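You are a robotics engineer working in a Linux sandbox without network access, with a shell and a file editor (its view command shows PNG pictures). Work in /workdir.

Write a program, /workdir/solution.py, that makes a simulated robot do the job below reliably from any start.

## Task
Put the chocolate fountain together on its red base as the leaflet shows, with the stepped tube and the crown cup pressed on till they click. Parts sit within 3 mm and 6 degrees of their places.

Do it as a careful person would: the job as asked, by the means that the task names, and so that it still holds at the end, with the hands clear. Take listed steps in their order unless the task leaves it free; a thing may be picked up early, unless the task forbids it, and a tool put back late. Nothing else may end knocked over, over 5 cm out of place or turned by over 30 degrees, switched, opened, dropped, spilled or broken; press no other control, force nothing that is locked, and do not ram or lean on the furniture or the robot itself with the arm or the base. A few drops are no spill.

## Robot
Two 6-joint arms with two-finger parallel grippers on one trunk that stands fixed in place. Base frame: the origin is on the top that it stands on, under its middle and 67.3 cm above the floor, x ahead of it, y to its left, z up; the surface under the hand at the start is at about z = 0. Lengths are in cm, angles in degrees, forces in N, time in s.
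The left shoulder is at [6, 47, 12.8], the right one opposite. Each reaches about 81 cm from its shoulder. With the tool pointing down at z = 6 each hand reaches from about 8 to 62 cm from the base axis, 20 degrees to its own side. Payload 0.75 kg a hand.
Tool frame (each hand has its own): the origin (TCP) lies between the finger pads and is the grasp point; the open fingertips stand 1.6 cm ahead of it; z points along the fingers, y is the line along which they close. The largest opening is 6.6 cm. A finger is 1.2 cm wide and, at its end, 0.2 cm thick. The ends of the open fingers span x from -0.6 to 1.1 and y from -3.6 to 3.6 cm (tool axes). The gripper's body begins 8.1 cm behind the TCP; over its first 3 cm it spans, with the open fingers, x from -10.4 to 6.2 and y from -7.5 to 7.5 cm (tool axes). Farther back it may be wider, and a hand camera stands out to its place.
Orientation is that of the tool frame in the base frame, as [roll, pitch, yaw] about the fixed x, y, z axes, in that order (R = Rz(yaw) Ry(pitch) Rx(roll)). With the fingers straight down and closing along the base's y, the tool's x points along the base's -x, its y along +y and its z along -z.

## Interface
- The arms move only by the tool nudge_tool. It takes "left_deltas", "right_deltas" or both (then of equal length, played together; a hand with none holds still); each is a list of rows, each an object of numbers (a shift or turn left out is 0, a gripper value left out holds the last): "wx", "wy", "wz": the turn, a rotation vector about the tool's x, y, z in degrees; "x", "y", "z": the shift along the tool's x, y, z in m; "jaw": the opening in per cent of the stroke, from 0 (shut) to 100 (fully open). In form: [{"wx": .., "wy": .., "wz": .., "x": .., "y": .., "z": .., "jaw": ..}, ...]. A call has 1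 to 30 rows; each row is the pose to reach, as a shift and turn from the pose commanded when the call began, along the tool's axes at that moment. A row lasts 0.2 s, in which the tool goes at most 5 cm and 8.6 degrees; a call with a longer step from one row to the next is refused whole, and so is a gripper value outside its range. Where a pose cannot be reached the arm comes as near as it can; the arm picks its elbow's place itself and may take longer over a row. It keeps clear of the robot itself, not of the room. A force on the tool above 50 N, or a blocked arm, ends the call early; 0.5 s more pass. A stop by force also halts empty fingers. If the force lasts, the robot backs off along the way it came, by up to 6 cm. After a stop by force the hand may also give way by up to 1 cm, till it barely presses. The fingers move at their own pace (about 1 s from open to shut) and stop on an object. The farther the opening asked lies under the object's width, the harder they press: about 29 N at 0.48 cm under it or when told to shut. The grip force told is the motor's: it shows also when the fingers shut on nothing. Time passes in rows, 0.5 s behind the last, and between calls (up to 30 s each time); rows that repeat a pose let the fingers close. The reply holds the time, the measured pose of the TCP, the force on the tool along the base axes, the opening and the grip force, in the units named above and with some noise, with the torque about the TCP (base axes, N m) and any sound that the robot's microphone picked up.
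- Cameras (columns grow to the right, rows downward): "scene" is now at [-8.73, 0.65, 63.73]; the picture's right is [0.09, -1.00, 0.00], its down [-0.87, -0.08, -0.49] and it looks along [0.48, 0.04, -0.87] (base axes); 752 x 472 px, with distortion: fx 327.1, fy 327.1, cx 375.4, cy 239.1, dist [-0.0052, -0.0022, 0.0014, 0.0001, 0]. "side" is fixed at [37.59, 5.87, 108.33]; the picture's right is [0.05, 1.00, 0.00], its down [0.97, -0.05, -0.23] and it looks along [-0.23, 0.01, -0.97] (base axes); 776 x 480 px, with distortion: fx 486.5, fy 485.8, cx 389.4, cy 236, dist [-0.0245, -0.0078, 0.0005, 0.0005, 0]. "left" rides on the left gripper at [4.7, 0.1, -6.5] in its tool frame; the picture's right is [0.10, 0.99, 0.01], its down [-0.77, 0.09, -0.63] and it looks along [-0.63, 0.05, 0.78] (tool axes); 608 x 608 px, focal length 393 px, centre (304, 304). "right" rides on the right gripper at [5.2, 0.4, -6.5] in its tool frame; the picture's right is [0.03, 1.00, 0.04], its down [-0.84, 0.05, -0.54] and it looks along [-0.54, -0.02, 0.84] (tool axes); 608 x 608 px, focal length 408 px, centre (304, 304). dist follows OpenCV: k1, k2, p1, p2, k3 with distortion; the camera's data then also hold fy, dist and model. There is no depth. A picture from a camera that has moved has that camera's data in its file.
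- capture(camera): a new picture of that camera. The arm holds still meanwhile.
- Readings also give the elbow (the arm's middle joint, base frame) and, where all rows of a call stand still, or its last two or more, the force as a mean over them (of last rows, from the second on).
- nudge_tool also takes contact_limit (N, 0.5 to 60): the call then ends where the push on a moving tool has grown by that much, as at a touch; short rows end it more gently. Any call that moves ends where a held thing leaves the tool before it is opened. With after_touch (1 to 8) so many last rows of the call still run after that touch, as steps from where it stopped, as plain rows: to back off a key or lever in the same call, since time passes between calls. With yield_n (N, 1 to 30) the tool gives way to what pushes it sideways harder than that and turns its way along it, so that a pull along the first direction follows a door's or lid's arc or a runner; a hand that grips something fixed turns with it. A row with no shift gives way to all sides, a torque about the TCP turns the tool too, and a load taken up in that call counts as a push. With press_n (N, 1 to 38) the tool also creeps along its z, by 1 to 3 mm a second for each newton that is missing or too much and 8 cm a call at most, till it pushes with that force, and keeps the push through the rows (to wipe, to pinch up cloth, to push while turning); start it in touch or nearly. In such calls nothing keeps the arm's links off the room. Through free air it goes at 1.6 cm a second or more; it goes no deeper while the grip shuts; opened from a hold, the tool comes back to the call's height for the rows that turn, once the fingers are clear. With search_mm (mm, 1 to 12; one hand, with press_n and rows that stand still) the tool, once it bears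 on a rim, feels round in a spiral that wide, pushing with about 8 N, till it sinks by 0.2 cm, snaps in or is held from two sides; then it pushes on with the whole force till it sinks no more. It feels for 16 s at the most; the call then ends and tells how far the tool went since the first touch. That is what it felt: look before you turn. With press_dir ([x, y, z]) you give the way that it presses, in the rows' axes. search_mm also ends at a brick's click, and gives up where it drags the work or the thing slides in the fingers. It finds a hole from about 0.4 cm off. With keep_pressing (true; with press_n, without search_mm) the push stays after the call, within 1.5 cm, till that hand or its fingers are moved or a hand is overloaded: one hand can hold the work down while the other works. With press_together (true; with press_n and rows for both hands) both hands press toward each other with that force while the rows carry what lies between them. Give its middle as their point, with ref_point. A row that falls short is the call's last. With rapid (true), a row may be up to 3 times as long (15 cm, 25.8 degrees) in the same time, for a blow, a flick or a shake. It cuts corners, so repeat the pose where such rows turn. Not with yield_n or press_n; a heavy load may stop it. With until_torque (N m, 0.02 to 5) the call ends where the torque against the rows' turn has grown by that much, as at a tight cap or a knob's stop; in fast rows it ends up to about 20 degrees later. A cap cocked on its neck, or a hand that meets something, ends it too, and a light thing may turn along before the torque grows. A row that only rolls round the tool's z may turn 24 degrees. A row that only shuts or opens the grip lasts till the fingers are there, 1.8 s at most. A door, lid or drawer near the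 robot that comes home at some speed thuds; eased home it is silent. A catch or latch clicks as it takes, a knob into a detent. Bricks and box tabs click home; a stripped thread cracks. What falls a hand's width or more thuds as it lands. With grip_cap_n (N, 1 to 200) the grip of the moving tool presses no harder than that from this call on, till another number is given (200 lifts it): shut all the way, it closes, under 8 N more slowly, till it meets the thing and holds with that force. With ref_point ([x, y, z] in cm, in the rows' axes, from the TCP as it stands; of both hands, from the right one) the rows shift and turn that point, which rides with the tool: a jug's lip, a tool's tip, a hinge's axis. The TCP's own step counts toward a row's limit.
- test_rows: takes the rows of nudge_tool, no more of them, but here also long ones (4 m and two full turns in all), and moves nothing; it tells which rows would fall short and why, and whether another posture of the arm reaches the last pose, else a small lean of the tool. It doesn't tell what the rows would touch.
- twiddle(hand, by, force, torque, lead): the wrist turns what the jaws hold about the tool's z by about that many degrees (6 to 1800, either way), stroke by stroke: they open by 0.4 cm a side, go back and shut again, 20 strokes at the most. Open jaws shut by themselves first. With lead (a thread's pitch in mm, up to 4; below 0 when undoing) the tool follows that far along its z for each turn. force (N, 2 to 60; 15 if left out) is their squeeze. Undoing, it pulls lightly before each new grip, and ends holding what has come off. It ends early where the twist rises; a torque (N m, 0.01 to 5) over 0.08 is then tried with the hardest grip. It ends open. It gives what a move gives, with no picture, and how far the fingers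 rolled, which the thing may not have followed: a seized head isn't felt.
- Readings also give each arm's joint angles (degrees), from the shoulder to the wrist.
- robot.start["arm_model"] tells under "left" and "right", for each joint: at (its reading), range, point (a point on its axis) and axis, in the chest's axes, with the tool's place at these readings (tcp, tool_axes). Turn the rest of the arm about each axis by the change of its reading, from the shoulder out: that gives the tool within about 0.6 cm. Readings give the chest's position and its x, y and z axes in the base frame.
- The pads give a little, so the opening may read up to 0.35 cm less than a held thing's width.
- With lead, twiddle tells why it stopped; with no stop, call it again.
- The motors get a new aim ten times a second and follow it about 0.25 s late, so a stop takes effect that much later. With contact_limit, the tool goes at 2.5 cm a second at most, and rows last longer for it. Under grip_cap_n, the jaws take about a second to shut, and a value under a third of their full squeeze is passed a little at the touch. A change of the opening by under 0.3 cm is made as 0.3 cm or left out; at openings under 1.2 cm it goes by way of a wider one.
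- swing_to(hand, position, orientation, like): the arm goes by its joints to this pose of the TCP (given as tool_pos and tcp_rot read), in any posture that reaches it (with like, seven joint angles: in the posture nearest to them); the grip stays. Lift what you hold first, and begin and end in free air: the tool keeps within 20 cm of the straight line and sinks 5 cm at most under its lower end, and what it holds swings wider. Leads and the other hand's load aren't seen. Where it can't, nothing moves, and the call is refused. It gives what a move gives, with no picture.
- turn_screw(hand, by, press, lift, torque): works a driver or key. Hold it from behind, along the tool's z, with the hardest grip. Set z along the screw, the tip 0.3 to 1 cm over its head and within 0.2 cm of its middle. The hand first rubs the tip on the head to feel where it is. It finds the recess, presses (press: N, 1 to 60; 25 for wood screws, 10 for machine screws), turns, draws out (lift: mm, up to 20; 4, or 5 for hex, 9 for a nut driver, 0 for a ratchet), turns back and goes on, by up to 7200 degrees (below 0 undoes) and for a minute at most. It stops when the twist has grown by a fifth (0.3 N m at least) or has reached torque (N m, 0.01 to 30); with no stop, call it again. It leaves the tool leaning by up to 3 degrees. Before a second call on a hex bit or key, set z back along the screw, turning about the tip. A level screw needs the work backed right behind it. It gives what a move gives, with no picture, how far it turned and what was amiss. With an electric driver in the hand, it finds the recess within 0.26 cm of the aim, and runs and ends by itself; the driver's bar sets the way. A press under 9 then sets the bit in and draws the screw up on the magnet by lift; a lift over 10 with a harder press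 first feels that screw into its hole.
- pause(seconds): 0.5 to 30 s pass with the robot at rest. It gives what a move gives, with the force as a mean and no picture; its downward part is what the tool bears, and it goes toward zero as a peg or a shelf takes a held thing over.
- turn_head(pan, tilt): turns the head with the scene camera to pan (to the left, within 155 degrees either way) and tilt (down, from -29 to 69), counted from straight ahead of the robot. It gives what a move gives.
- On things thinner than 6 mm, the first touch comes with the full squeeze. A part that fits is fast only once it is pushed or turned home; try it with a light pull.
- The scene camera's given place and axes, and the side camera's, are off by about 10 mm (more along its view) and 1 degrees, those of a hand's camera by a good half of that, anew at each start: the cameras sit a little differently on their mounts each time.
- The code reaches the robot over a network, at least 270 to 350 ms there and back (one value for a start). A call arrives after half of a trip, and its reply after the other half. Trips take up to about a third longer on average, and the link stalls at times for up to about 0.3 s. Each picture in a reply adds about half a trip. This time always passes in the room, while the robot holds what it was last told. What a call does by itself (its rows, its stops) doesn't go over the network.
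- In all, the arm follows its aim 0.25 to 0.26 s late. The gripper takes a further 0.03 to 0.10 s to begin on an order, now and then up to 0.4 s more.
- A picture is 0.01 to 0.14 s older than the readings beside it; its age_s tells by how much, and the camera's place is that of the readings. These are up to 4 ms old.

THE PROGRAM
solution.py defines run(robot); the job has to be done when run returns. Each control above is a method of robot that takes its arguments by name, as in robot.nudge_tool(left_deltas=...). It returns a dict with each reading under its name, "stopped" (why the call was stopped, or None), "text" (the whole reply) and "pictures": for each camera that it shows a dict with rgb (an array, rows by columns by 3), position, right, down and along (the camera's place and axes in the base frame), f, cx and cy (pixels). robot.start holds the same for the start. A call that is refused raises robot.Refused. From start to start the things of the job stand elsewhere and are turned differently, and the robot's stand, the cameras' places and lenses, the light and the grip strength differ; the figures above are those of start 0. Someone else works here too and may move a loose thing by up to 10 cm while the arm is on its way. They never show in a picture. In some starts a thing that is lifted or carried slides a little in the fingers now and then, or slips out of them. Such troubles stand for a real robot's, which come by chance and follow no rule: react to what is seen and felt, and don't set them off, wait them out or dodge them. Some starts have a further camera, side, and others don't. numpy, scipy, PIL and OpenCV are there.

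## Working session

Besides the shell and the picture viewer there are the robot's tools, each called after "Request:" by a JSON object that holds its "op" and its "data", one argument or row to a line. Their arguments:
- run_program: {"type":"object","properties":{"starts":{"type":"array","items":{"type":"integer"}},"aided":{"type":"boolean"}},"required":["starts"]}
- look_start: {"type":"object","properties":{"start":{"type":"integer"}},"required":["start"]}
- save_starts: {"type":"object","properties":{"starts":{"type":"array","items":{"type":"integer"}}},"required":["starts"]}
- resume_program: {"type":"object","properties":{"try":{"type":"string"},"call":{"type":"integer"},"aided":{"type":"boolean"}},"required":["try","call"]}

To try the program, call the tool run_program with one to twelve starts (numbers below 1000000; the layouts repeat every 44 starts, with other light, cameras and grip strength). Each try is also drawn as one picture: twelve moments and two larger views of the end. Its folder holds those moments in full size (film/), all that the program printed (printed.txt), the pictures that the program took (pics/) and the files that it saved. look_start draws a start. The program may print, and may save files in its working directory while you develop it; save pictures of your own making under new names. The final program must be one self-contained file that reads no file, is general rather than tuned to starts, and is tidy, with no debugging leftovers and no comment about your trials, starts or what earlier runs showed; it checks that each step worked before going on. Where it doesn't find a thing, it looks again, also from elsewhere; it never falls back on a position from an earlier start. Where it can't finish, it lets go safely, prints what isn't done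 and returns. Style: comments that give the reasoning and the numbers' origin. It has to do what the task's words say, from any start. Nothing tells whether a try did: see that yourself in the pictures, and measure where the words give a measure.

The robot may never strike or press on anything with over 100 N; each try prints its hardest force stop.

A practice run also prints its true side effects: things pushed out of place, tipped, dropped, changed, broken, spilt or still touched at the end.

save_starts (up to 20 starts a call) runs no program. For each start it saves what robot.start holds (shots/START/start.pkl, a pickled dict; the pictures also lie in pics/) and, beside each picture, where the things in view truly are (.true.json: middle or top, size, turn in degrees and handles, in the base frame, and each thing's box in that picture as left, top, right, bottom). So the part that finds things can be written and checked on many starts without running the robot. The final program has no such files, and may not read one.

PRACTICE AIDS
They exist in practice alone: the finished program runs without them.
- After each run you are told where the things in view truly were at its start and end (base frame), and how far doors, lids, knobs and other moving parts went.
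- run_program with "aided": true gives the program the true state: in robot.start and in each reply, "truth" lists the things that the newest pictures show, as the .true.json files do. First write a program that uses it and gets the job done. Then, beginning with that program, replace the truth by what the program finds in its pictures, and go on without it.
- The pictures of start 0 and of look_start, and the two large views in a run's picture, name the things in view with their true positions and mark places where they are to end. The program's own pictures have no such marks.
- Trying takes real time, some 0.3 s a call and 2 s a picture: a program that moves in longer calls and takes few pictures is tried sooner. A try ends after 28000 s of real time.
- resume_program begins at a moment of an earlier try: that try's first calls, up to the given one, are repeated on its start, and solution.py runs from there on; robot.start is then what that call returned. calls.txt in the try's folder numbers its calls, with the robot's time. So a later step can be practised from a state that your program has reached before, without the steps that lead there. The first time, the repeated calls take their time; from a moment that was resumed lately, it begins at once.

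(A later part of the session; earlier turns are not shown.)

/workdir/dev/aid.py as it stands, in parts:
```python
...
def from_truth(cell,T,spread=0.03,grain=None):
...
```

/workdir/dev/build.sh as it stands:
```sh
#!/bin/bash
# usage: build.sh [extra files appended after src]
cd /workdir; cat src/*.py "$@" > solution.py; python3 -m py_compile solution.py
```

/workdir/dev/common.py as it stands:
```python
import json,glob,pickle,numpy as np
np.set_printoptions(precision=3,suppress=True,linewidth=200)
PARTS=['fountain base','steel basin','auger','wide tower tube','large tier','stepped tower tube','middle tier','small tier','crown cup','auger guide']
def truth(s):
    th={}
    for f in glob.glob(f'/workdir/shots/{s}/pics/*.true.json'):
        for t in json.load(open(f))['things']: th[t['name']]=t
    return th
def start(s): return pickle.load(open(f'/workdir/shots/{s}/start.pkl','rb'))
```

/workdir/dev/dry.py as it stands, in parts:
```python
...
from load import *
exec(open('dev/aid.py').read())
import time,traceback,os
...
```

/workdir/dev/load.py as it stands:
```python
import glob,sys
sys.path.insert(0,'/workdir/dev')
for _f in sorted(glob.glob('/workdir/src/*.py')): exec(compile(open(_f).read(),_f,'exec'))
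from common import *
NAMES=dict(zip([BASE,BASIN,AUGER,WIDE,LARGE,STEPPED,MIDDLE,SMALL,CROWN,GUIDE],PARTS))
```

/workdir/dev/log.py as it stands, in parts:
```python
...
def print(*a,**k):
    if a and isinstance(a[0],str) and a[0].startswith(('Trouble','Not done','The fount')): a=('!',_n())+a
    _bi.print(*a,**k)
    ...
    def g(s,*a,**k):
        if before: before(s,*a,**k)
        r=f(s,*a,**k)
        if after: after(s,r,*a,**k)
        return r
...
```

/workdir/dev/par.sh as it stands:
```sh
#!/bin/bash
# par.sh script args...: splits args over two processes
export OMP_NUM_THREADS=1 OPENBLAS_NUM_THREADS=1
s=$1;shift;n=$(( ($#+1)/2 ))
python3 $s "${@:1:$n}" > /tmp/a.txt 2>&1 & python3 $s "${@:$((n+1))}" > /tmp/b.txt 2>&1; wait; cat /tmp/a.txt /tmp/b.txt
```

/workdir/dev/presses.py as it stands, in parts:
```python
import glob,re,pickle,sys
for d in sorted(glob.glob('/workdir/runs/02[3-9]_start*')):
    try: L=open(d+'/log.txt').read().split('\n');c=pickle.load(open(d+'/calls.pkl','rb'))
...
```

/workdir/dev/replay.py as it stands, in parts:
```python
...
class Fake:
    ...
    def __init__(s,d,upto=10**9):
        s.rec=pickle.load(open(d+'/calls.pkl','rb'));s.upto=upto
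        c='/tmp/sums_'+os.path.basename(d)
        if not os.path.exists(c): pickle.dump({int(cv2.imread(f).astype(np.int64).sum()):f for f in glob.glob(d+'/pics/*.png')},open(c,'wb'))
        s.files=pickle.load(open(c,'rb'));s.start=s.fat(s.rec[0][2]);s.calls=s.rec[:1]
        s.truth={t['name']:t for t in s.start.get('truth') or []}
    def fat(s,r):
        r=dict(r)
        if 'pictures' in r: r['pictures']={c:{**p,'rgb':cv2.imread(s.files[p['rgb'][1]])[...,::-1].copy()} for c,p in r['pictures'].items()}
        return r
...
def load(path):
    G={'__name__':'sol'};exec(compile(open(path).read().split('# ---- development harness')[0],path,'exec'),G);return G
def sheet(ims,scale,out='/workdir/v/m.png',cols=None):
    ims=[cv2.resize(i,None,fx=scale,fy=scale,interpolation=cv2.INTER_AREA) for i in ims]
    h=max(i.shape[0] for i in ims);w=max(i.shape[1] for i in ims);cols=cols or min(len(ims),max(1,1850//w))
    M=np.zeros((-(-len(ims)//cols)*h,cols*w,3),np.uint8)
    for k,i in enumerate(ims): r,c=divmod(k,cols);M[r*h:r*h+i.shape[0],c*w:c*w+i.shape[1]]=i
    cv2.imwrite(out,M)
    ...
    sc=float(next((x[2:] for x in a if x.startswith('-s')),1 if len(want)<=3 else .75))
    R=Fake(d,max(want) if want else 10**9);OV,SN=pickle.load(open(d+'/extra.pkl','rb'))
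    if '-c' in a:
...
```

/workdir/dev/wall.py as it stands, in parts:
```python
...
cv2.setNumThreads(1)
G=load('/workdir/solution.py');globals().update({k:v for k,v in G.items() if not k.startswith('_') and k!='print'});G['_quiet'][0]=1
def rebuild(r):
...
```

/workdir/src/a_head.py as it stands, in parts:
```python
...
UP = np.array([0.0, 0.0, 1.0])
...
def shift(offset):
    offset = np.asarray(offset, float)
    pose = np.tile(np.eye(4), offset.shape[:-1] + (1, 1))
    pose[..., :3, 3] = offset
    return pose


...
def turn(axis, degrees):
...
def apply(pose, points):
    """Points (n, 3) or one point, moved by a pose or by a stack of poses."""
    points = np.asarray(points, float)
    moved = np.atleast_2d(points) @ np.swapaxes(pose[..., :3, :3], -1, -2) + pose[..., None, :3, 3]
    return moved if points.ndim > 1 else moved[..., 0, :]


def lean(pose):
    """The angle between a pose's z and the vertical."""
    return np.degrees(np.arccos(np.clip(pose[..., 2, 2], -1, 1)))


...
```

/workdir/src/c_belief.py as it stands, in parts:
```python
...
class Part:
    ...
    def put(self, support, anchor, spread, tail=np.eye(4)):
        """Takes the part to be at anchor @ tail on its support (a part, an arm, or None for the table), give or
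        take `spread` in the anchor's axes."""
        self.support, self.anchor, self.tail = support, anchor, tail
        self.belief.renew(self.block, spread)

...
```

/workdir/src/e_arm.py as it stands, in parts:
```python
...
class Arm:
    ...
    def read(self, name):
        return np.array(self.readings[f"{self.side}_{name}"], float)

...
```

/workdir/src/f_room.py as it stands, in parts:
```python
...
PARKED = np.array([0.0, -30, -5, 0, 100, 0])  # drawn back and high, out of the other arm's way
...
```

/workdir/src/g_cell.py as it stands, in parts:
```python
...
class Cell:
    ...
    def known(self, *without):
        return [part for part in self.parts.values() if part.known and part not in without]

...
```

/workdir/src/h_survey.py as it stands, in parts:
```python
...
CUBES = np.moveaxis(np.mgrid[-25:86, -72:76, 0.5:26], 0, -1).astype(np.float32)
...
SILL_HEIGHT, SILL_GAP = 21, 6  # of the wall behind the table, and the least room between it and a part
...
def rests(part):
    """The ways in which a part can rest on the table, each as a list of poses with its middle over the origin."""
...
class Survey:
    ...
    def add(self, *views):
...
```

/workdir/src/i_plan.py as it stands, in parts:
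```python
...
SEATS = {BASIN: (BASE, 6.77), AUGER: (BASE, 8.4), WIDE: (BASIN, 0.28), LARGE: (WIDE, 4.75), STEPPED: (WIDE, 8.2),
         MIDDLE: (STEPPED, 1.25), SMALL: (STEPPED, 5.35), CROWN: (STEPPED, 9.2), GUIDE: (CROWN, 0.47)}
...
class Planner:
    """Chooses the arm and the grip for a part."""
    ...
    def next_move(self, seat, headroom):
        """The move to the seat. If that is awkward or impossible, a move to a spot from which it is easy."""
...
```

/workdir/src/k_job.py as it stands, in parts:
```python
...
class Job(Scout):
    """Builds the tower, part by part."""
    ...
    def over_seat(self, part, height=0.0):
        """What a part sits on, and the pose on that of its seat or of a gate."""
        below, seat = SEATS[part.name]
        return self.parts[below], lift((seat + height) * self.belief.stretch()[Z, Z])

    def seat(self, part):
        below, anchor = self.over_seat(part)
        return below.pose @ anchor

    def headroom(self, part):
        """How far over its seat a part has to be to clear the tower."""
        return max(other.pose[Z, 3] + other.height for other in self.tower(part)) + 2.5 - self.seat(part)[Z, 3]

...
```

```bash
cd /workdir && cat > dev/slips2.py <<'EOF'
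import glob,re,pickle,sys,numpy as np
for d in sorted(glob.glob('/workdir/runs/02[3-9]_start*')):
    try: L=open(d+'/log.txt').read().split('\n');c=pickle.load(open(d+'/calls.pkl','rb'))
    except Exception: continue
    want=None
    for l in L:
        m=re.match(r'== (\D+) \d+ (\w+) (-?\d+)',l)
        if m: part,side,sl=m[1],m[2],m[3]
        m=re.match(r' gripped (\d+)',l)
        if m: g=int(m[1])
        m=re.match(r'! (\d+) Trouble: the (.*) has left',l)
        if m:
            n=int(m[1]);p0,p1=(np.array(c[i][2][side+'_tool_pos']) for i in (g,n));want=part
            print(d[-3:],part,sl,'calls',n-g,'dt',round(c[n][2]['clock']-c[g][2]['clock'],1),'moved',(p1-p0).round().tolist(),'at',p1[:2].round().tolist(),end=' -> ')
        if want and l.startswith('    '+want+' ['): print(l[5+len(want):].strip());want=None
EOF
python3 dev/slips2.py
cat > dev/leaf.py <<'EOF'
from load import *
from replay import Fake,sheet
import pickle,os
ims=[];done=set()
for d in sorted(glob.glob('/workdir/runs/02[3-9]_start*')):
    s=int(d.split('start')[1]);T=truth(s%44).get('leaflet')
    if not T or s%44 in done or not os.path.exists(d+'/extra.pkl'): continue
    OV,_=pickle.load(open(d+'/extra.pkl','rb'));rec=pickle.load(open(d+'/calls.pkl','rb'));best=(0,None)
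    c=np.array(T['centre']);u=turn(Z,T['yaw'])[:3,0];nrm=np.cross(u,UP);v=UP*.97-nrm*.22
    Q=np.array([c-16*u+14*v,c+16*u+14*v,c+16*u-14*v,c-16*u-14*v])
    for n in OV:
        cam=rec[n][1].get('camera')
        if cam not in('left','right'): continue
        p=rec[n][2]['pictures'][cam];q=apply(inv(OV[n][-1][7]),Q)
        if q[:,2].min()<5: continue
        px=q[:,:2]/q[:,2:]*p['f']+304
        a=cv2.contourArea(np.float32(px))*(abs(px-304).max()<335)
        if a>best[0]: best=(a,n,cam,px)
    if best[0]<38000: continue
    done.add(s%44);_,n,cam,px=best;im=Fake(d).fat(rec[n][2])['pictures'][cam]['rgb'][...,::-1].copy()
    im=cv2.warpPerspective(im,cv2.getPerspectiveTransform(np.float32(px),np.float32([[0,0],[360,0],[360,315],[0,315]])),(360,315),flags=cv2.INTER_CUBIC)
    im=cv2.normalize(im,None,0,255,cv2.NORM_MINMAX);cv2.putText(im,str(s),(4,16),0,.5,(0,255,0));ims.append(im)
    if len(ims)==15: break
print(len(ims));sheet(ims,1)
EOF
timeout 500 python3 dev/leaf.py
```

```text
142 wide tube 32 calls 2 dt 3.0 moved [-0.0, -0.0, 5.0] at [44.0, -16.0] -> [ 40.73 -22.53   2.21] 92
147 large tier 35 calls 2 dt 3.2 moved [-0.0, -0.0, 5.0] at [58.0, -4.0] -> [57.54 -3.39  1.67] 0
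t43 small tier 40 calls 4 dt 4.4 moved [-0.0, 0.0, 5.0] at [22.0, -4.0] -> [22.29 -4.94  0.65] 0
159 stepped tube 25 calls 4 dt 4.3 moved [0.0, 0.0, 5.0] at [24.0, -7.0] -> [23.19 -7.67  1.37] 94
166 basin 118 calls 2 dt 2.2 moved [-0.0, 0.0, 3.0] at [-0.0, 22.0] -> [ 0.4  22.42  2.12] 0
166 basin 118 calls 2 dt 2.4 moved [-0.0, 0.0, 5.0] at [-0.0, 23.0] -> [ 0.5  22.69  2.12] 0
154 auger guide 50 calls 4 dt 9.4 moved [8.0, -0.0, 26.0] at [30.0, 40.0] -> [27.8  54.18  0.56] 96
171 wide tube 32 calls 4 dt 4.9 moved [-1.0, 1.0, 10.0] at [5.0, -19.0] -> [  7.9  -12.05   2.18] 93
187 stepped tube 5 calls 2 dt 2.4 moved [-0.0, -0.0, 4.0] at [16.0, -17.0] -> [ 16.88 -16.81   1.05] 94
231 large tier 32 calls 2 dt 2.7 moved [-0.0, 0.0, 5.0] at [25.0, -32.0] -> [ 27.11 -30.39   0.93] 0
231 stepped tube 12 calls 4 dt 4.4 moved [0.0, -0.0, 5.0] at [16.0, -17.0] -> [ 39.67 -44.95   1.01] 94
259 stepped tube 18 calls 2 dt 2.6 moved [-0.0, -0.0, 5.0] at [33.0, -14.0] -> [ 33.4  -16.37   1.61] 93
15
```

View /workdir/v/m.png

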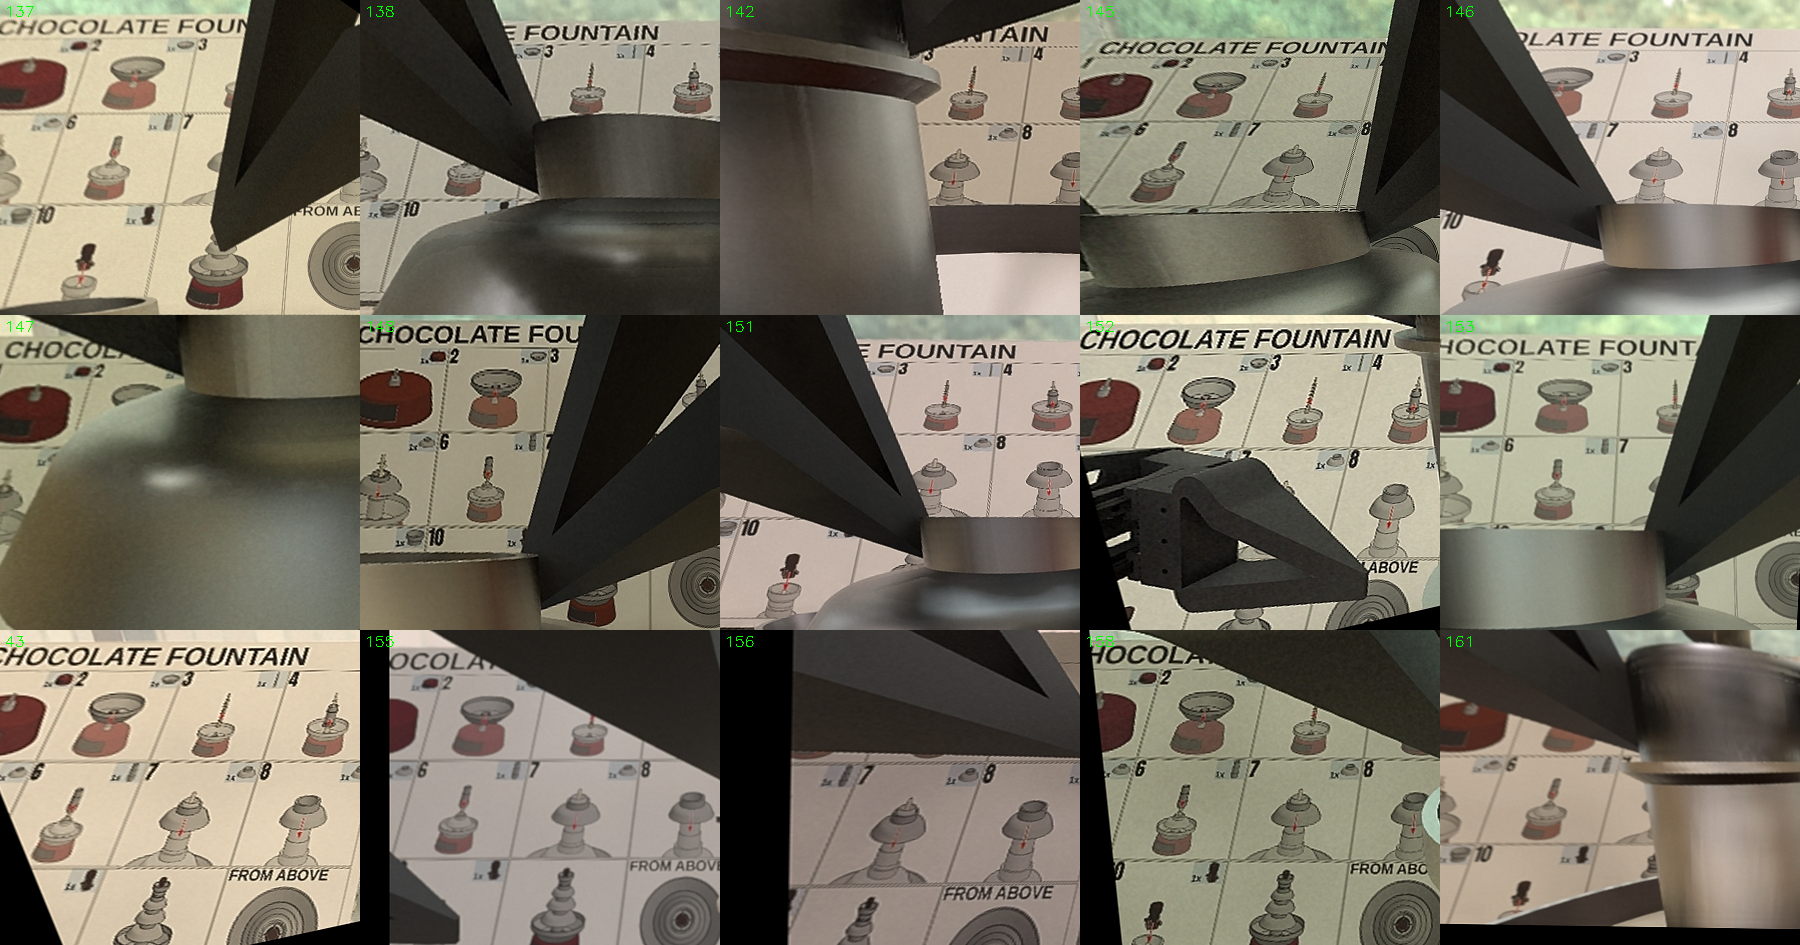

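```bash
cd /workdir && dev/build.sh && wc -l solution.py && awk 'length>120{print FILENAME": "FNR" too long"}' solution.py; grep -n -i "truth\|pickle\|open(\|imwrite\|debug\|start [0-9]\|earlier run\|TODO" solution.py; grep -n "print(" solution.py; python3 - <<'EOF'
import ast,re,collections
src=open('/workdir/solution.py').read();t=ast.parse(src)
names=collections.Counter(re.findall(r'[A-Za-z_]\w*',re.sub(r'""".*?"""|#[^\n]*','',src,flags=re.S)))
defs={n.name for n in ast.walk(t) if isinstance(n,(ast.FunctionDef,ast.ClassDef))}|{n.id for n in ast.walk(t) if isinstance(n,ast.Name) and isinstance(n.ctx,ast.Store)}|{n.attr for n in ast.walk(t) if isinstance(n,ast.Attribute) and isinstance(n.ctx,ast.Store)}|{a.asname or a.name for n in ast.walk(t) if isinstance(n,(ast.Import,ast.ImportFrom)) for a in n.names}
print('used once:',[d for d in defs if names[d]<2])
EOF
md5sum solution.py; ls runs | sed 's/.*start//' | sort -n | uniq | tr '\n' ' '
```

```text
1881 solution.py
1629:        print(f"Trouble: {trouble}.")
1859:                print(f"Trouble: {trouble}.")
1881:    print(f"Not done: {', '.join(missing)}." if missing else "The fountain is put together.")
used once: []
293d1cb52d2ef66346a5c83fc92c301f  solution.py
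0 1 2 3 4 5 6 7 8 9 11 12 15 18 20 22 23 24 25 28 29 31 35 38 40 42 43 46 137 138 142 145 146 147 148 149 151 152 153 154 155 156 158 159 161 162 163 164 165 166 168 169 171 172 173 176 185 187 188 209 220 222 231 241 242 245 250 257 259 261 
```

Request:
{"op": "run_program", "data": {
  "starts": [309,311,312,313,314,315,316,317,318,320]
}}

```text
start 309: the program ran to its end; ended at 1006 s after 614 calls; force stops 0; side effects: none; picture: runs/028_start309/film.png
truly, at the start (base frame, cm): fountain base middle [23.9, 3.2, 3.9], turned 121.0 degrees; steel basin middle [16.4, 26.3, 1.5], turned -162.0 degrees; auger middle [32.3, -39.8, 9.2], turned 92.0 degrees; wide tower tube middle [38.2, -29.9, 3.5], turned -24.0 degrees; large tier middle [40.5, 17.8, 1.1], turned -75.0 degrees; middle tier middle [61.3, -21.3, 1.0], turned 152.0 degrees; small tier middle [41.9, -13.4, 0.8], turned -137.0 degrees; auger guide middle [29.9, 33.1, 1.3], turned 140.0 degrees; stepped tower tube middle [19.9, -30.1, 1.1], turned -67.0 degrees; crown cup middle [52.8, -6.6, 0.6], turned 67.0 degrees; drying peg middle [32.3, -39.8, 0.7], turned -83.0 degrees; cream can middle [36.9, -53.7, 5.3], turned -117.0 degrees; leaflet middle [55.7, 27.6, 11.3], turned -85.0 degrees
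truly, at the end (base frame, cm): fountain base middle [23.9, 3.2, 3.9], turned 121.0 degrees; steel basin middle [23.9, 3.2, 7.6], turned -150.0 degrees; auger middle [23.8, 3.2, 15.5], turned -149.0 degrees; wide tower tube middle [23.9, 3.2, 10.0], turned 48.0 degrees; large tier middle [23.9, 3.2, 11.9], turned -102.0 degrees; middle tier middle [23.9, 3.2, 15.9], turned -167.0 degrees; small tier middle [23.9, 3.2, 19.5], turned -137.0 degrees; auger guide middle [23.9, 3.3, 24.0], turned 52.0 degrees; stepped tower tube middle [23.9, 3.2, 17.9], turned -137.0 degrees; crown cup middle [23.9, 3.2, 22.9], turned 100.0 degrees; cream can middle [36.9, -53.7, 5.3], turned -117.0 degrees; drying peg middle [32.1, -39.9, 0.7], turned -83.0 degrees
The fountain is put together.

start 311: the program ran to its end; ended at 1174 s after 739 calls; force stops 0; side effects: none; picture: runs/028_start311/film.png
truly, at the start (base frame, cm): fountain base middle [36.0, -4.5, 4.2], turned 93.0 degrees; steel basin middle [24.1, 22.0, 1.8], turned 158.0 degrees; auger middle [29.4, -29.7, 9.3], turned -80.0 degrees; wide tower tube middle [21.0, -5.6, 3.8], turned 23.0 degrees; large tier middle [40.7, 15.8, 1.4], turned -86.0 degrees; middle tier middle [18.1, -35.7, 1.3], turned -81.0 degrees; small tier middle [46.8, -28.2, 1.2], turned 25.0 degrees; auger guide middle [27.8, 40.0, 1.6], turned 152.0 degrees; stepped tower tube middle [24.0, -19.4, 1.5], turned -175.0 degrees; crown cup middle [39.9, 28.6, 1.0], turned -122.0 degrees; drying peg middle [31.1, -29.5, 1.1], turned -111.0 degrees; clogged air filter middle [40.6, -51.0, 8.6], turned 121.0 degrees; can of lime seltzer middle [58.9, -6.2, 5.5], turned -2.0 degrees; leaflet middle [61.2, 31.8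, 12.6], turned -99.0 degrees
truly, at the end (base frame, cm): fountain base middle [36.0, -4.5, 4.2], turned 93.0 degrees; steel basin middle [36.0, -4.6, 7.8], turned 129.0 degrees; auger middle [35.9, -4.5, 15.4], turned 5.0 degrees; wide tower tube middle [36.0, -4.6, 10.0], turned 26.0 degrees; large tier middle [36.0, -4.6, 11.9], turned -125.0 degrees; middle tier middle [36.0, -4.6, 15.9], turned -19.0 degrees; small tier middle [36.0, -4.6, 19.3], turned 82.0 degrees; auger guide middle [35.9, -4.6, 23.6], turned 45.0 degrees; stepped tower tube middle [36.0, -4.6, 17.7], turned -97.0 degrees; crown cup middle [36.0, -4.6, 22.6], turned 152.0 degrees; clogged air filter middle [40.6, -51.0, 8.6], turned 121.0 degrees; paperback middle [41.0, 51.8, 6.8], turned -42.0 degrees; drying peg middle [31.1, -29.5, 1.1], turned -111.0 degrees
The fountain is put together.

start 312: the program ran to its end; ended at 1756 s after 699 calls; force stops 0; side effects: none; picture: runs/028_start312/film.png
truly, at the start (base frame, cm): fountain base middle [34.2, -6.6, 4.0], turned -86.0 degrees; steel basin middle [27.4, 24.3, 1.3], turned -135.0 degrees; auger middle [39.0, -52.0, 9.4], turned 161.0 degrees; wide tower tube middle [46.4, -21.0, 3.5], turned -168.0 degrees; large tier middle [50.2, 12.4, 1.0], turned -120.0 degrees; middle tier middle [45.5, -29.7, 0.8], turned -14.0 degrees; small tier middle [57.4, 24.0, 0.7], turned -141.0 degrees; auger guide middle [52.1, 32.0, 1.1], turned -9.0 degrees; stepped tower tube middle [54.1, -5.6, 1.1], turned 95.0 degrees; crown cup middle [21.8, -48.7, 0.5], turned -161.0 degrees; cream can middle [25.8, -29.6, 5.2], turned -161.0 degrees
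truly, at the end (base frame, cm): fountain base middle [34.2, -6.6, 4.0], turned -86.0 degrees; steel basin middle [34.2, -6.7, 7.8], turned 115.0 degrees; auger middle [34.2, -6.6, 16.1], turned -86.0 degrees; wide tower tube middle [34.3, -6.7, 10.3], turned -158.0 degrees; large tier middle [34.4, -6.8, 12.3], turned -117.0 degrees; middle tier middle [45.5, -29.7, 0.8], turned -14.0 degrees; small tier middle [57.4, 24.0, 0.7], turned -141.0 degrees; auger guide middle [52.1, 32.0, 1.1], turned -9.0 degrees; stepped tower tube middle [62.0, -3.4, 1.1], turned -159.0 degrees; crown cup middle [21.8, -48.7, 0.5], turned -161.0 degrees; cream can middle [25.8, -29.6, 5.2], turned -161.0 degrees; drying peg middle [41.0, -50.8, 0.6], turned -96.0 degrees
Trouble: the basin has left the fingers.
Trouble: the basin is not where it was.
Trouble: the stepped tube has left the fingers.
Trouble: neither arm gets at the stepped tube.
Trouble: neither arm gets at the stepped tube.
Trouble: the stepped tube is nowhere to be seen.
Not done: stepped tube, middle tier, small tier, crown cup, auger guide.

start 313: the program ran to its end; ended at 1061 s after 642 calls; force stops 0; side effects: none; picture: runs/028_start313/film.png
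truly, at the start (base frame, cm): fountain base middle [28.7, -4.9, 4.3], turned 170.0 degrees; steel basin middle [26.4, 16.5, 1.7], turned -43.0 degrees; auger middle [28.2, -45.4, 9.8], turned 1.0 degrees; wide tower tube middle [8.1, -18.6, 3.9], turned 86.0 degrees; large tier middle [48.7, 16.6, 1.3], turned -118.0 degrees; middle tier middle [48.4, -38.4, 1.1], turned -9.0 degrees; small tier middle [41.9, 41.7, 1.0], turned -45.0 degrees; auger guide middle [26.1, 29.3, 1.5], turned 154.0 degrees; stepped tower tube middle [51.4, -13.2, 1.3], turned 72.0 degrees; crown cup middle [34.9, -29.6, 0.8], turned 112.0 degrees; drying peg middle [29.4, -44.4, 0.9], turned -151.0 degrees; leaflet middle [68.0, 18.5, 13.4], turned -102.0 degrees
truly, at the end (base frame, cm): fountain base middle [28.7, -4.9, 4.3], turned 170.0 degrees; steel basin middle [28.7, -5.0, 8.2], turned -43.0 degrees; auger middle [28.7, -5.0, 16.5], turned 80.0 degrees; wide tower tube middle [28.8, -5.0, 10.7], turned 105.0 degrees; large tier middle [28.8, -5.1, 12.7], turned -168.0 degrees; middle tier middle [28.7, -5.1, 17.0], turned 70.0 degrees; small tier middle [28.8, -5.1, 20.7], turned -147.0 degrees; auger guide middle [28.8, -5.1, 25.4], turned 64.0 degrees; stepped tower tube middle [28.8, -5.0, 19.0], turned -29.0 degrees; crown cup middle [28.8, -5.0, 24.2], turned -158.0 degrees; drying peg middle [29.4, -44.4, 0.9], turned -151.0 degrees; paperback middle [56.4, -60.1, 6.8], turned 64.0 degrees
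The fountain is put together.

start 314: the program ran to its end; ended at 1160 s after 671 calls; force stops 0; side effects: none; picture: runs/028_start314/film.png
truly, at the start (base frame, cm): fountain base middle [45.7, -7.2, 4.3], turned 60.0 degrees; steel basin middle [23.5, 32.8, 1.7], turned 68.0 degrees; auger middle [31.3, -35.2, 9.7], turned 34.0 degrees; wide tower tube middle [27.8, -19.8, 3.9], turned -98.0 degrees; large tier middle [17.2, 13.7, 1.3], turned 83.0 degrees; middle tier middle [41.8, -32.1, 1.2], turned 134.0 degrees; small tier middle [35.8, 13.5, 1.1], turned -39.0 degrees; auger guide middle [47.0, -44.8, 1.5], turned 141.0 degrees; stepped tower tube middle [10.7, -28.6, 1.2], turned -123.0 degrees; crown cup middle [37.6, 28.4, 0.9], turned -159.0 degrees; jar of sprinkles middle [27.1, -1.3, 4.5], turned -164.0 degrees; drying peg middle [32.6, -35.3, 1.0], turned -86.0 degrees; leaflet middle [51.9, 32.1, 11.7], turned -91.0 degrees; cream can middle [59.9, -30.4, 5.4], turned -75.0 degrees; clogged air filter middle [61.4, -49.7, 8.4], turned 60.0 degrees
truly, at the end (base frame, cm): fountain base middle [45.7, -7.1, 4.3], turned 60.0 degrees; steel basin middle [45.7, -7.1, 8.1], turned 150.0 degrees; auger middle [45.7, -7.1, 16.3], turned 61.0 degrees; wide tower tube middle [45.6, -7.1, 10.6], turned -149.0 degrees; large tier middle [45.5, -7.0, 12.5], turned 44.0 degrees; middle tier middle [45.5, -7.0, 16.7], turned 121.0 degrees; small tier middle [45.6, -7.1, 20.4], turned -60.0 degrees; auger guide middle [45.6, -7.0, 25.0], turned -134.0 degrees; stepped tower tube middle [45.6, -7.1, 18.7], turned -120.0 degrees; crown cup middle [45.6, -7.1, 23.9], turned 88.0 degrees; leaflet middle [51.9, 32.1, 11.7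], turned -91.0 degrees; drying peg middle [32.6, -35.3, 1.0], turned -86.0 degrees
The fountain is put together.

start 315: the program ran to its end; ended at 1093 s after 685 calls; force stops 0; side effects: none; picture: runs/028_start315/film.png
truly, at the start (base frame, cm): fountain base middle [33.8, 4.2, 4.0], turned -102.0 degrees; steel basin middle [21.2, 33.5, 1.4], turned 95.0 degrees; auger middle [44.5, -24.3, 9.6], turned -170.0 degrees; wide tower tube middle [52.2, -9.0, 3.6], turned 40.0 degrees; large tier middle [54.5, 4.5, 1.0], turned -136.0 degrees; middle tier middle [20.5, -21.1, 0.9], turned -72.0 degrees; small tier middle [37.4, 21.8, 0.7], turned 176.0 degrees; auger guide middle [62.5, -15.1, 1.2], turned 12.0 degrees; stepped tower tube middle [41.5, -12.1, 1.0], turned 82.0 degrees; crown cup middle [45.9, 31.0, 0.5], turned -13.0 degrees; drying peg middle [44.7, -25.8, 0.6], turned -80.0 degrees
truly, at the end (base frame, cm): fountain base middle [33.8, 4.2, 4.0], turned -102.0 degrees; steel basin middle [33.9, 4.2, 8.0], turned 23.0 degrees; auger middle [33.8, 4.3, 16.4], turned -103.0 degrees; wide tower tube middle [33.9, 4.3, 10.5], turned 37.0 degrees; large tier middle [34.0, 4.3, 12.5], turned -179.0 degrees; middle tier middle [34.0, 4.3, 16.9], turned -133.0 degrees; small tier middle [33.9, 4.3, 20.6], turned 176.0 degrees; auger guide middle [33.9, 4.3, 25.4], turned 51.0 degrees; stepped tower tube middle [33.9, 4.3, 18.9], turned -63.0 degrees; crown cup middle [33.9, 4.3, 24.2], turned -115.0 degrees
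The fountain is put together.

start 316: the program ran to its end; ended at 1053 s after 686 calls; force stops 0; side effects: none; picture: runs/028_start316/film.png
truly, at the start (base frame, cm): fountain base middle [35.5, -8.1, 3.6], turned 83.0 degrees; steel basin middle [26.3, 30.3, 1.1], turned 13.0 degrees; auger middle [49.9, -28.3, 8.9], turned 142.0 degrees; wide tower tube middle [43.4, 4.1, 3.2], turned -106.0 degrees; large tier middle [44.4, 16.1, 0.8], turned -30.0 degrees; middle tier middle [34.5, -26.8, 0.6], turned -75.0 degrees; small tier middle [56.0, -12.7, 0.5], turned 176.0 degrees; auger guide middle [26.4, 44.2, 1.0], turned -137.0 degrees; stepped tower tube middle [31.3, 7.2, 0.8], turned -13.0 degrees; crown cup middle [50.0, 33.2, 0.3], turned 65.0 degrees; drying peg middle [51.3, -29.7, 0.4], turned -111.0 degrees; jar of sprinkles middle [51.0, -44.6, 4.0], turned -61.0 degrees; leaflet middle [64.3, 33.5, 11.7], turned -88.0 degrees; cream can middle [69.3, -29.3, 5.0], turned 177.0 degrees
truly, at the end (base frame, cm): fountain base middle [35.5, -8.1, 3.6], turned 83.0 degrees; steel basin middle [35.5, -8.2, 7.3], turned -111.0 degrees; auger middle [35.5, -8.2, 15.2], turned 173.0 degrees; wide tower tube middle [35.6, -8.1, 9.7], turned -103.0 degrees; large tier middle [35.5, -8.2, 11.6], turned -76.0 degrees; middle tier middle [35.6, -8.1, 15.7], turned -81.0 degrees; small tier middle [35.6, -8.1, 19.2], turned -155.0 degrees; auger guide middle [35.5, -8.1, 23.7], turned 94.0 degrees; stepped tower tube middle [35.6, -8.1, 17.6], turned 175.0 degrees; crown cup middle [35.6, -8.1, 22.6], turned -21.0 degrees; jar of sprinkles middle [51.0, -44.6, 4.0], turned -61.0 degrees
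The fountain is put together.

start 317: the program ran to its end; ended at 1129 s after 741 calls; force stops 0; side effects: none; picture: runs/028_start317/film.png
truly, at the start (base frame, cm): fountain base middle [49.5, -3.4, 4.5], turned 99.0 degrees; steel basin middle [46.3, 13.9, 1.9], turned -84.0 degrees; auger middle [64.6, -17.8, 9.8], turned 30.0 degrees; wide tower tube middle [10.0, -2.5, 4.1], turned -156.0 degrees; large tier middle [24.5, -23.2, 1.6], turned 133.0 degrees; middle tier middle [21.0, 26.2, 1.4], turned -60.0 degrees; small tier middle [28.4, 7.6, 1.3], turned 70.0 degrees; auger guide middle [28.1, 56.6, 1.8], turned 56.0 degrees; stepped tower tube middle [54.2, -19.7, 1.5], turned 87.0 degrees; crown cup middle [40.0, 24.7, 1.1], turned -68.0 degrees; cream can middle [50.3, -36.6, 5.6], turned -7.0 degrees; drying peg middle [63.3, -18.9, 1.2], turned -87.0 degrees
truly, at the end (base frame, cm): fountain base middle [49.5, -3.4, 4.5], turned 99.0 degrees; steel basin middle [49.5, -3.4, 8.2], turned -144.0 degrees; auger middle [49.4, -3.4, 16.2], turned 9.0 degrees; wide tower tube middle [49.4, -3.3, 10.6], turned 124.0 degrees; large tier middle [49.4, -3.3, 12.5], turned -179.0 degrees; middle tier middle [49.4, -3.4, 16.7], turned 39.0 degrees; small tier middle [49.4, -3.4, 20.3], turned 79.0 degrees; auger guide middle [49.4, -3.4, 24.8], turned -106.0 degrees; stepped tower tube middle [49.4, -3.3, 18.6], turned -94.0 degrees; crown cup middle [49.4, -3.3, 23.7], turned -178.0 degrees; cream can middle [50.3, -36.6, 5.6], turned -7.0 degrees
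The fountain is put together.

start 318: the program ran to its end; ended at 1197 s after 747 calls; force stops 0; side effects: none; picture: runs/028_start318/film.png
truly, at the start (base frame, cm): fountain base middle [26.5, 5.3, 4.8], turned 125.0 degrees; steel basin middle [19.7, 28.5, 2.1], turned -45.0 degrees; auger middle [45.3, -38.6, 10.4], turned 166.0 degrees; wide tower tube middle [45.2, -15.5, 4.3], turned -92.0 degrees; large tier middle [47.3, 8.2, 1.7], turned -90.0 degrees; middle tier middle [26.6, -31.2, 1.6], turned -73.0 degrees; small tier middle [39.6, 28.4, 1.4], turned 167.0 degrees; auger guide middle [39.9, 36.9, 1.9], turned -92.0 degrees; stepped tower tube middle [50.0, -28.5, 1.6], turned 99.0 degrees; crown cup middle [21.0, -19.2, 1.2], turned -24.0 degrees; drying peg middle [43.3, -39.2, 1.3], turned -92.0 degrees; box of waffle mix middle [64.1, -8.3, 9.2], turned -28.0 degrees; leaflet middle [64.9, 27.3, 12.3], turned -91.0 degrees
truly, at the end (base frame, cm): fountain base middle [26.5, 5.3, 4.8], turned 125.0 degrees; steel basin middle [26.4, 5.2, 8.8], turned -48.0 degrees; auger middle [26.5, 5.3, 17.3], turned -145.0 degrees; wide tower tube middle [26.5, 5.3, 11.3], turned -39.0 degrees; large tier middle [26.5, 5.3, 13.4], turned -128.0 degrees; middle tier middle [26.5, 5.3, 17.7], turned -6.0 degrees; small tier middle [26.4, 5.3, 21.7], turned 104.0 degrees; auger guide middle [26.4, 5.2, 26.4], turned 178.0 degrees; stepped tower tube middle [26.5, 5.3, 19.8], turned -126.0 degrees; crown cup middle [26.5, 5.3, 25.2], turned -2.0 degrees; drying peg middle [43.3, -39.2, 1.3], turned -92.0 degrees
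Trouble: the stepped tube has left the fingers.
The fountain is put together.

start 320: the program ran to its end; ended at 2259 s after 1096 calls; force stops 0; side effects: none; picture: runs/028_start320/film.png
truly, at the start (base frame, cm): fountain base middle [16.4, -27.7, 3.7], turned 26.0 degrees; steel basin middle [29.1, -5.5, 1.3], turned -99.0 degrees; auger middle [43.1, -41.9, 8.8], turned 85.0 degrees; wide tower tube middle [24.9, 14.1, 3.3], turned 55.0 degrees; large tier middle [45.1, -3.3, 0.9], turned -77.0 degrees; middle tier middle [37.6, 20.3, 0.8], turned -153.0 degrees; small tier middle [63.5, -11.6, 0.6], turned 40.0 degrees; auger guide middle [31.5, 44.2, 1.1], turned -180.0 degrees; stepped tower tube middle [4.0, 17.8, 0.9], turned -112.0 degrees; crown cup middle [41.5, -16.6, 0.4], turned -38.0 degrees; drying peg middle [43.2, -40.6, 0.5], turned -98.0 degrees; leaflet middle [52.0, 32.3, 12.7], turned -76.0 degrees
truly, at the end (base frame, cm): fountain base middle [16.4, -27.7, 3.7], turned 26.0 degrees; steel basin middle [16.3, -27.8, 7.3], turned -101.0 degrees; auger middle [16.4, -27.7, 15.0], turned 107.0 degrees; wide tower tube middle [16.3, -27.8, 9.6], turned -142.0 degrees; large tier middle [16.3, -27.7, 11.5], turned -65.0 degrees; middle tier middle [16.3, -27.8, 15.5], turned 158.0 degrees; small tier middle [16.3, -27.8, 19.0], turned 60.0 degrees; auger guide middle [16.3, -27.7, 23.3], turned 78.0 degrees; stepped tower tube middle [16.3, -27.8, 17.4], turned -152.0 degrees; crown cup middle [16.3, -27.8, 22.3], turned -4.0 degrees; leaflet middle [52.0, 32.3, 12.7], turned -76.0 degrees; drying peg middle [43.2, -40.6, 0.5], turned -98.0 degrees
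Trouble: the basin is not where it was.
Trouble: the wide tube has left the fingers.
Trouble: the wide tube has left the fingers.
Trouble: the wide tube has left the fingers.
The fountain is put together.
```

View /workdir/runs/028_start312/film.png

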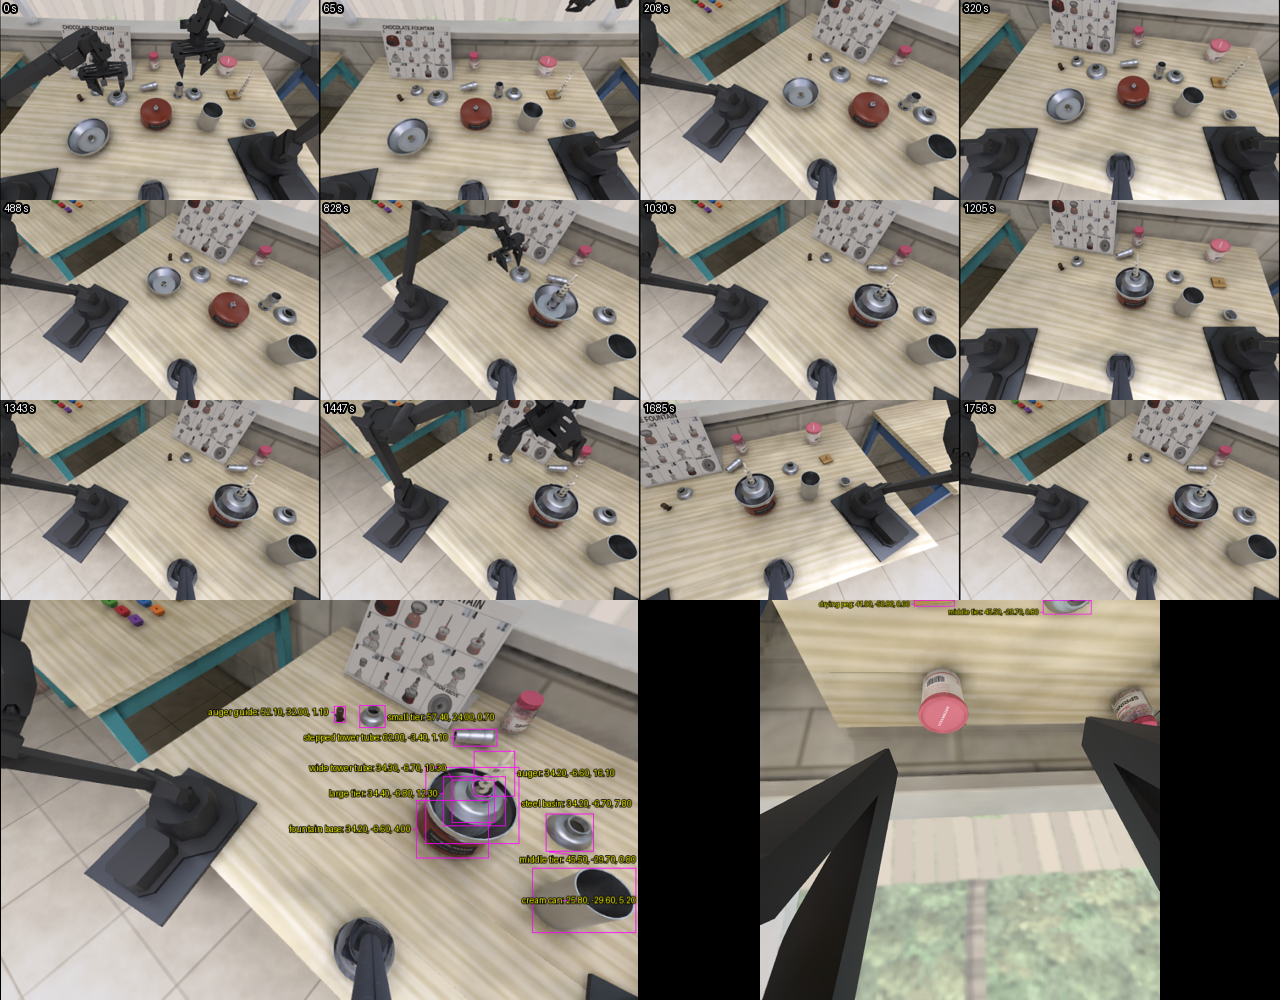

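View /workdir/runs/028_start320/film.png

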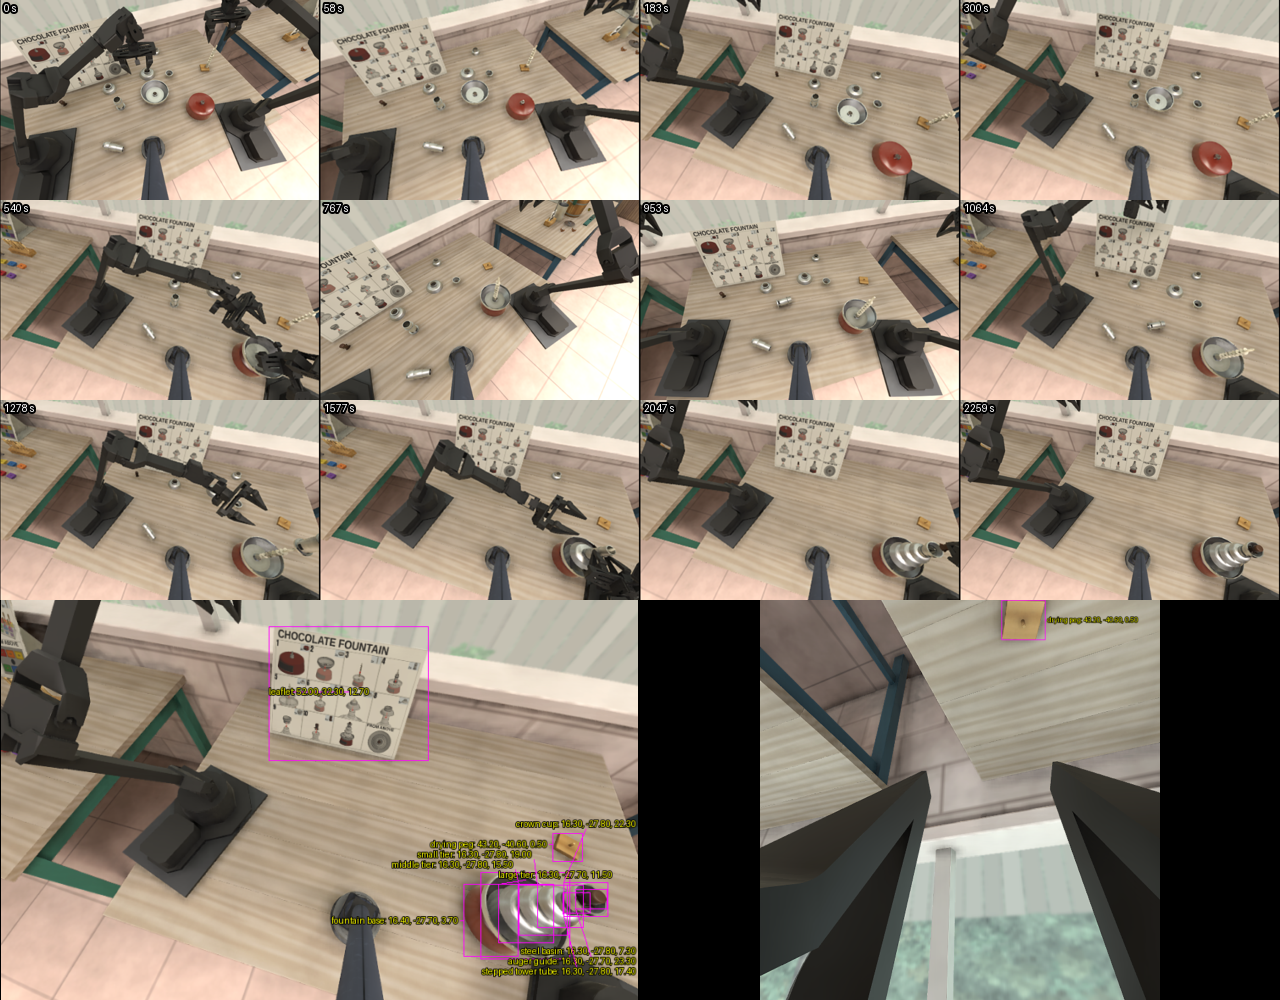

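```bash
cd /workdir && cat > dev/lying.py <<'EOF'
"""planner's ease for a part lying at far places; rows: place, columns: heading of its top"""
from load import *
exec(open('dev/aid.py').read())
import time
class Bot:
    def __init__(s,st): s.start=st
for name in sys.argv[1:]:
  name=globals()[name];print(name)
  for xy in ((62,-3.4),(66,2),(68,-25),(56,0),(-8,-20),(25,-66),(2,14)):
    J=Job(Bot(start(4)));T=truth(4);from_truth(J,T);p=J.parts[name];out=[];t0=time.time()
    for a in J.arms.values(): a.joints=PARKED.copy()
    for n in SEATS:
        if n==name: break
        J.parts[n].put(*J.over_seat(J.parts[n]),np.zeros(6))
    base=J.clutter
    for pose in [g for g in rests(p) if 70<lean(g[0])<110][0][::3]:
        p.put(None,shift([*xy,0])@pose,np.zeros(6))
        far=max(apply(turn(Z,15),q.skin)[:,0].max() for q in J.known());solid=(apply(turn(Z,15),CUBES)[...,0]>far+SILL_GAP)&(CUBES[...,2]<SILL_HEIGHT)
        J.clutter=np.vstack([base,CUBES[solid&~ndimage.binary_erosion(solid)]+J.table*UP])
        try: m=Planner(J,p).next_move(J.seat(p),J.headroom(p));out.append(f"{m.grip.slope}{'' if m.spot is None else 'R'}:{m.ease*100:.0f}")
        except Trouble: out.append('XX')
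    print(xy,*out,f'{(time.time()-t0)/8:.1f}s',flush=True)
EOF
timeout 550 dev/par.sh dev/lying.py STEPPED WIDE GUIDE AUGER; ls runs/028_start320/pics | wc -l; ls runs/028_start320/pics | head -5; cat runs/028_start320/pics/$(ls runs/028_start320/pics | grep json | sed -n 30p) | head -c 500
```

```text
stepped tube
(62, -3.4) XX XX XX XX 25:7 30R:16 30R:13 XX 2.2s
(66, 2) XX XX XX 45R:0 30R:3 XX XX XX 2.3s
(68, -25) -30R:16 -30R:17 -30R:9 25:44 25:64 32:60 25:35 -30R:11 1.2s
(56, 0) -30R:9 XX 32:36 32:16 18:16 32:15 25:31 XX 1.7s
(-8, -20) 25:73 25:71 18:56 25:67 25:65 25:67 5:54 12:51 0.1s
(25, -66) 18:61 25:68 25:62 12:36 32:57 25:63 25:63 25:64 0.1s
(2, 14) 25:73 12:59 12:42 25:64 25:68 18:51 5:36 18:65 0.1s
wide tube
(62, -3.4) -30R:4 XX XX XX XX 32:26 XX XX 2.2s
(66, 2) XX XX XX XX 32:10 XX XX XX 2.6s
(68, -25) -30R:20 -30R:18 -30R:11 25:49 32:59 32:60 25:43 -30R:13 1.4s
(56, 0) -30R:8 -30R:11 32:44 32:29 10R:9 XX -30R:11 -30R:7 2.1s
(-8, -20) 32:69 32:60 25:46 32:63 32:62 32:62 15R:22 25:45 0.4s
(25, -66) 30R:26 32:65 32:57 0R:15 32:56 32:59 32:60 32:61 0.7s
(2, 14) 32:60 25:54 25:35 32:54 32:59 25:23 0R:21 25:57 0.8s
auger guide
(62, -3.4) XX XX XX XX XX 40:20 XX XX 2.6s
(66, 2) XX XX XX 40:5 XX XX XX XX 2.7s
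(68, -25) -30R:5 -30R:3 XX 32:10 32:46 32:43 XX XX 1.6s
(56, 0) XX XX 32:14 32:6 XX 32:3 XX XX 2.8s
(-8, -20) 32:50 26:44 26:24 40:48 40:46 32:45 -30R:8 40:16 1.2s
(25, -66) -30R:9 -30R:11 32:46 15R:3 32:42 32:43 40:14 -15R:1 2.0s
(2, 14) 32:51 32:46 0R:13 32:45 32:48 -15R:18 -15R:16 26:33 1.3s
auger
(62, -3.4) XX XX 35:2 30R:2 XX XX 15:10 -30R:1 1.4s
(66, 2) XX XX 35:1 35:32 30R:3 30R:3 XX -30R:9 1.1s
(68, -25) -30R:17 -30R:15 -30R:0 25:32 5:44 25:54 5:16 -30R:4 0.8s
(56, 0) XX XX 25:4 35:2 0R:2 XX -30R:5 -30R:9 1.3s
(-8, -20) 35:65 5:49 15:20 25:55 35:60 25:54 5:34 5:46 0.2s
(25, -66) 5:25 35:64 25:57 -15R:3 35:54 35:57 35:58 35:59 0.4s
(2, 14) 35:67 35:61 5:36 35:60 35:65 0R:19 0R:20 25:52 0.4s
742
000_left.json
000_left.png
000_right.json
000_right.png
000_scene.json
{"position": [28.64, -7.19, 15.31], "right": [-0.8284, 0.5598, -0.0188], "down": [0.5324, 0.7973, 0.2842], "along": [0.1741, 0.2255, -0.9586], "f": 422.8, "cx": 304.0, "cy": 304.0, "age_s": 0.032}
```

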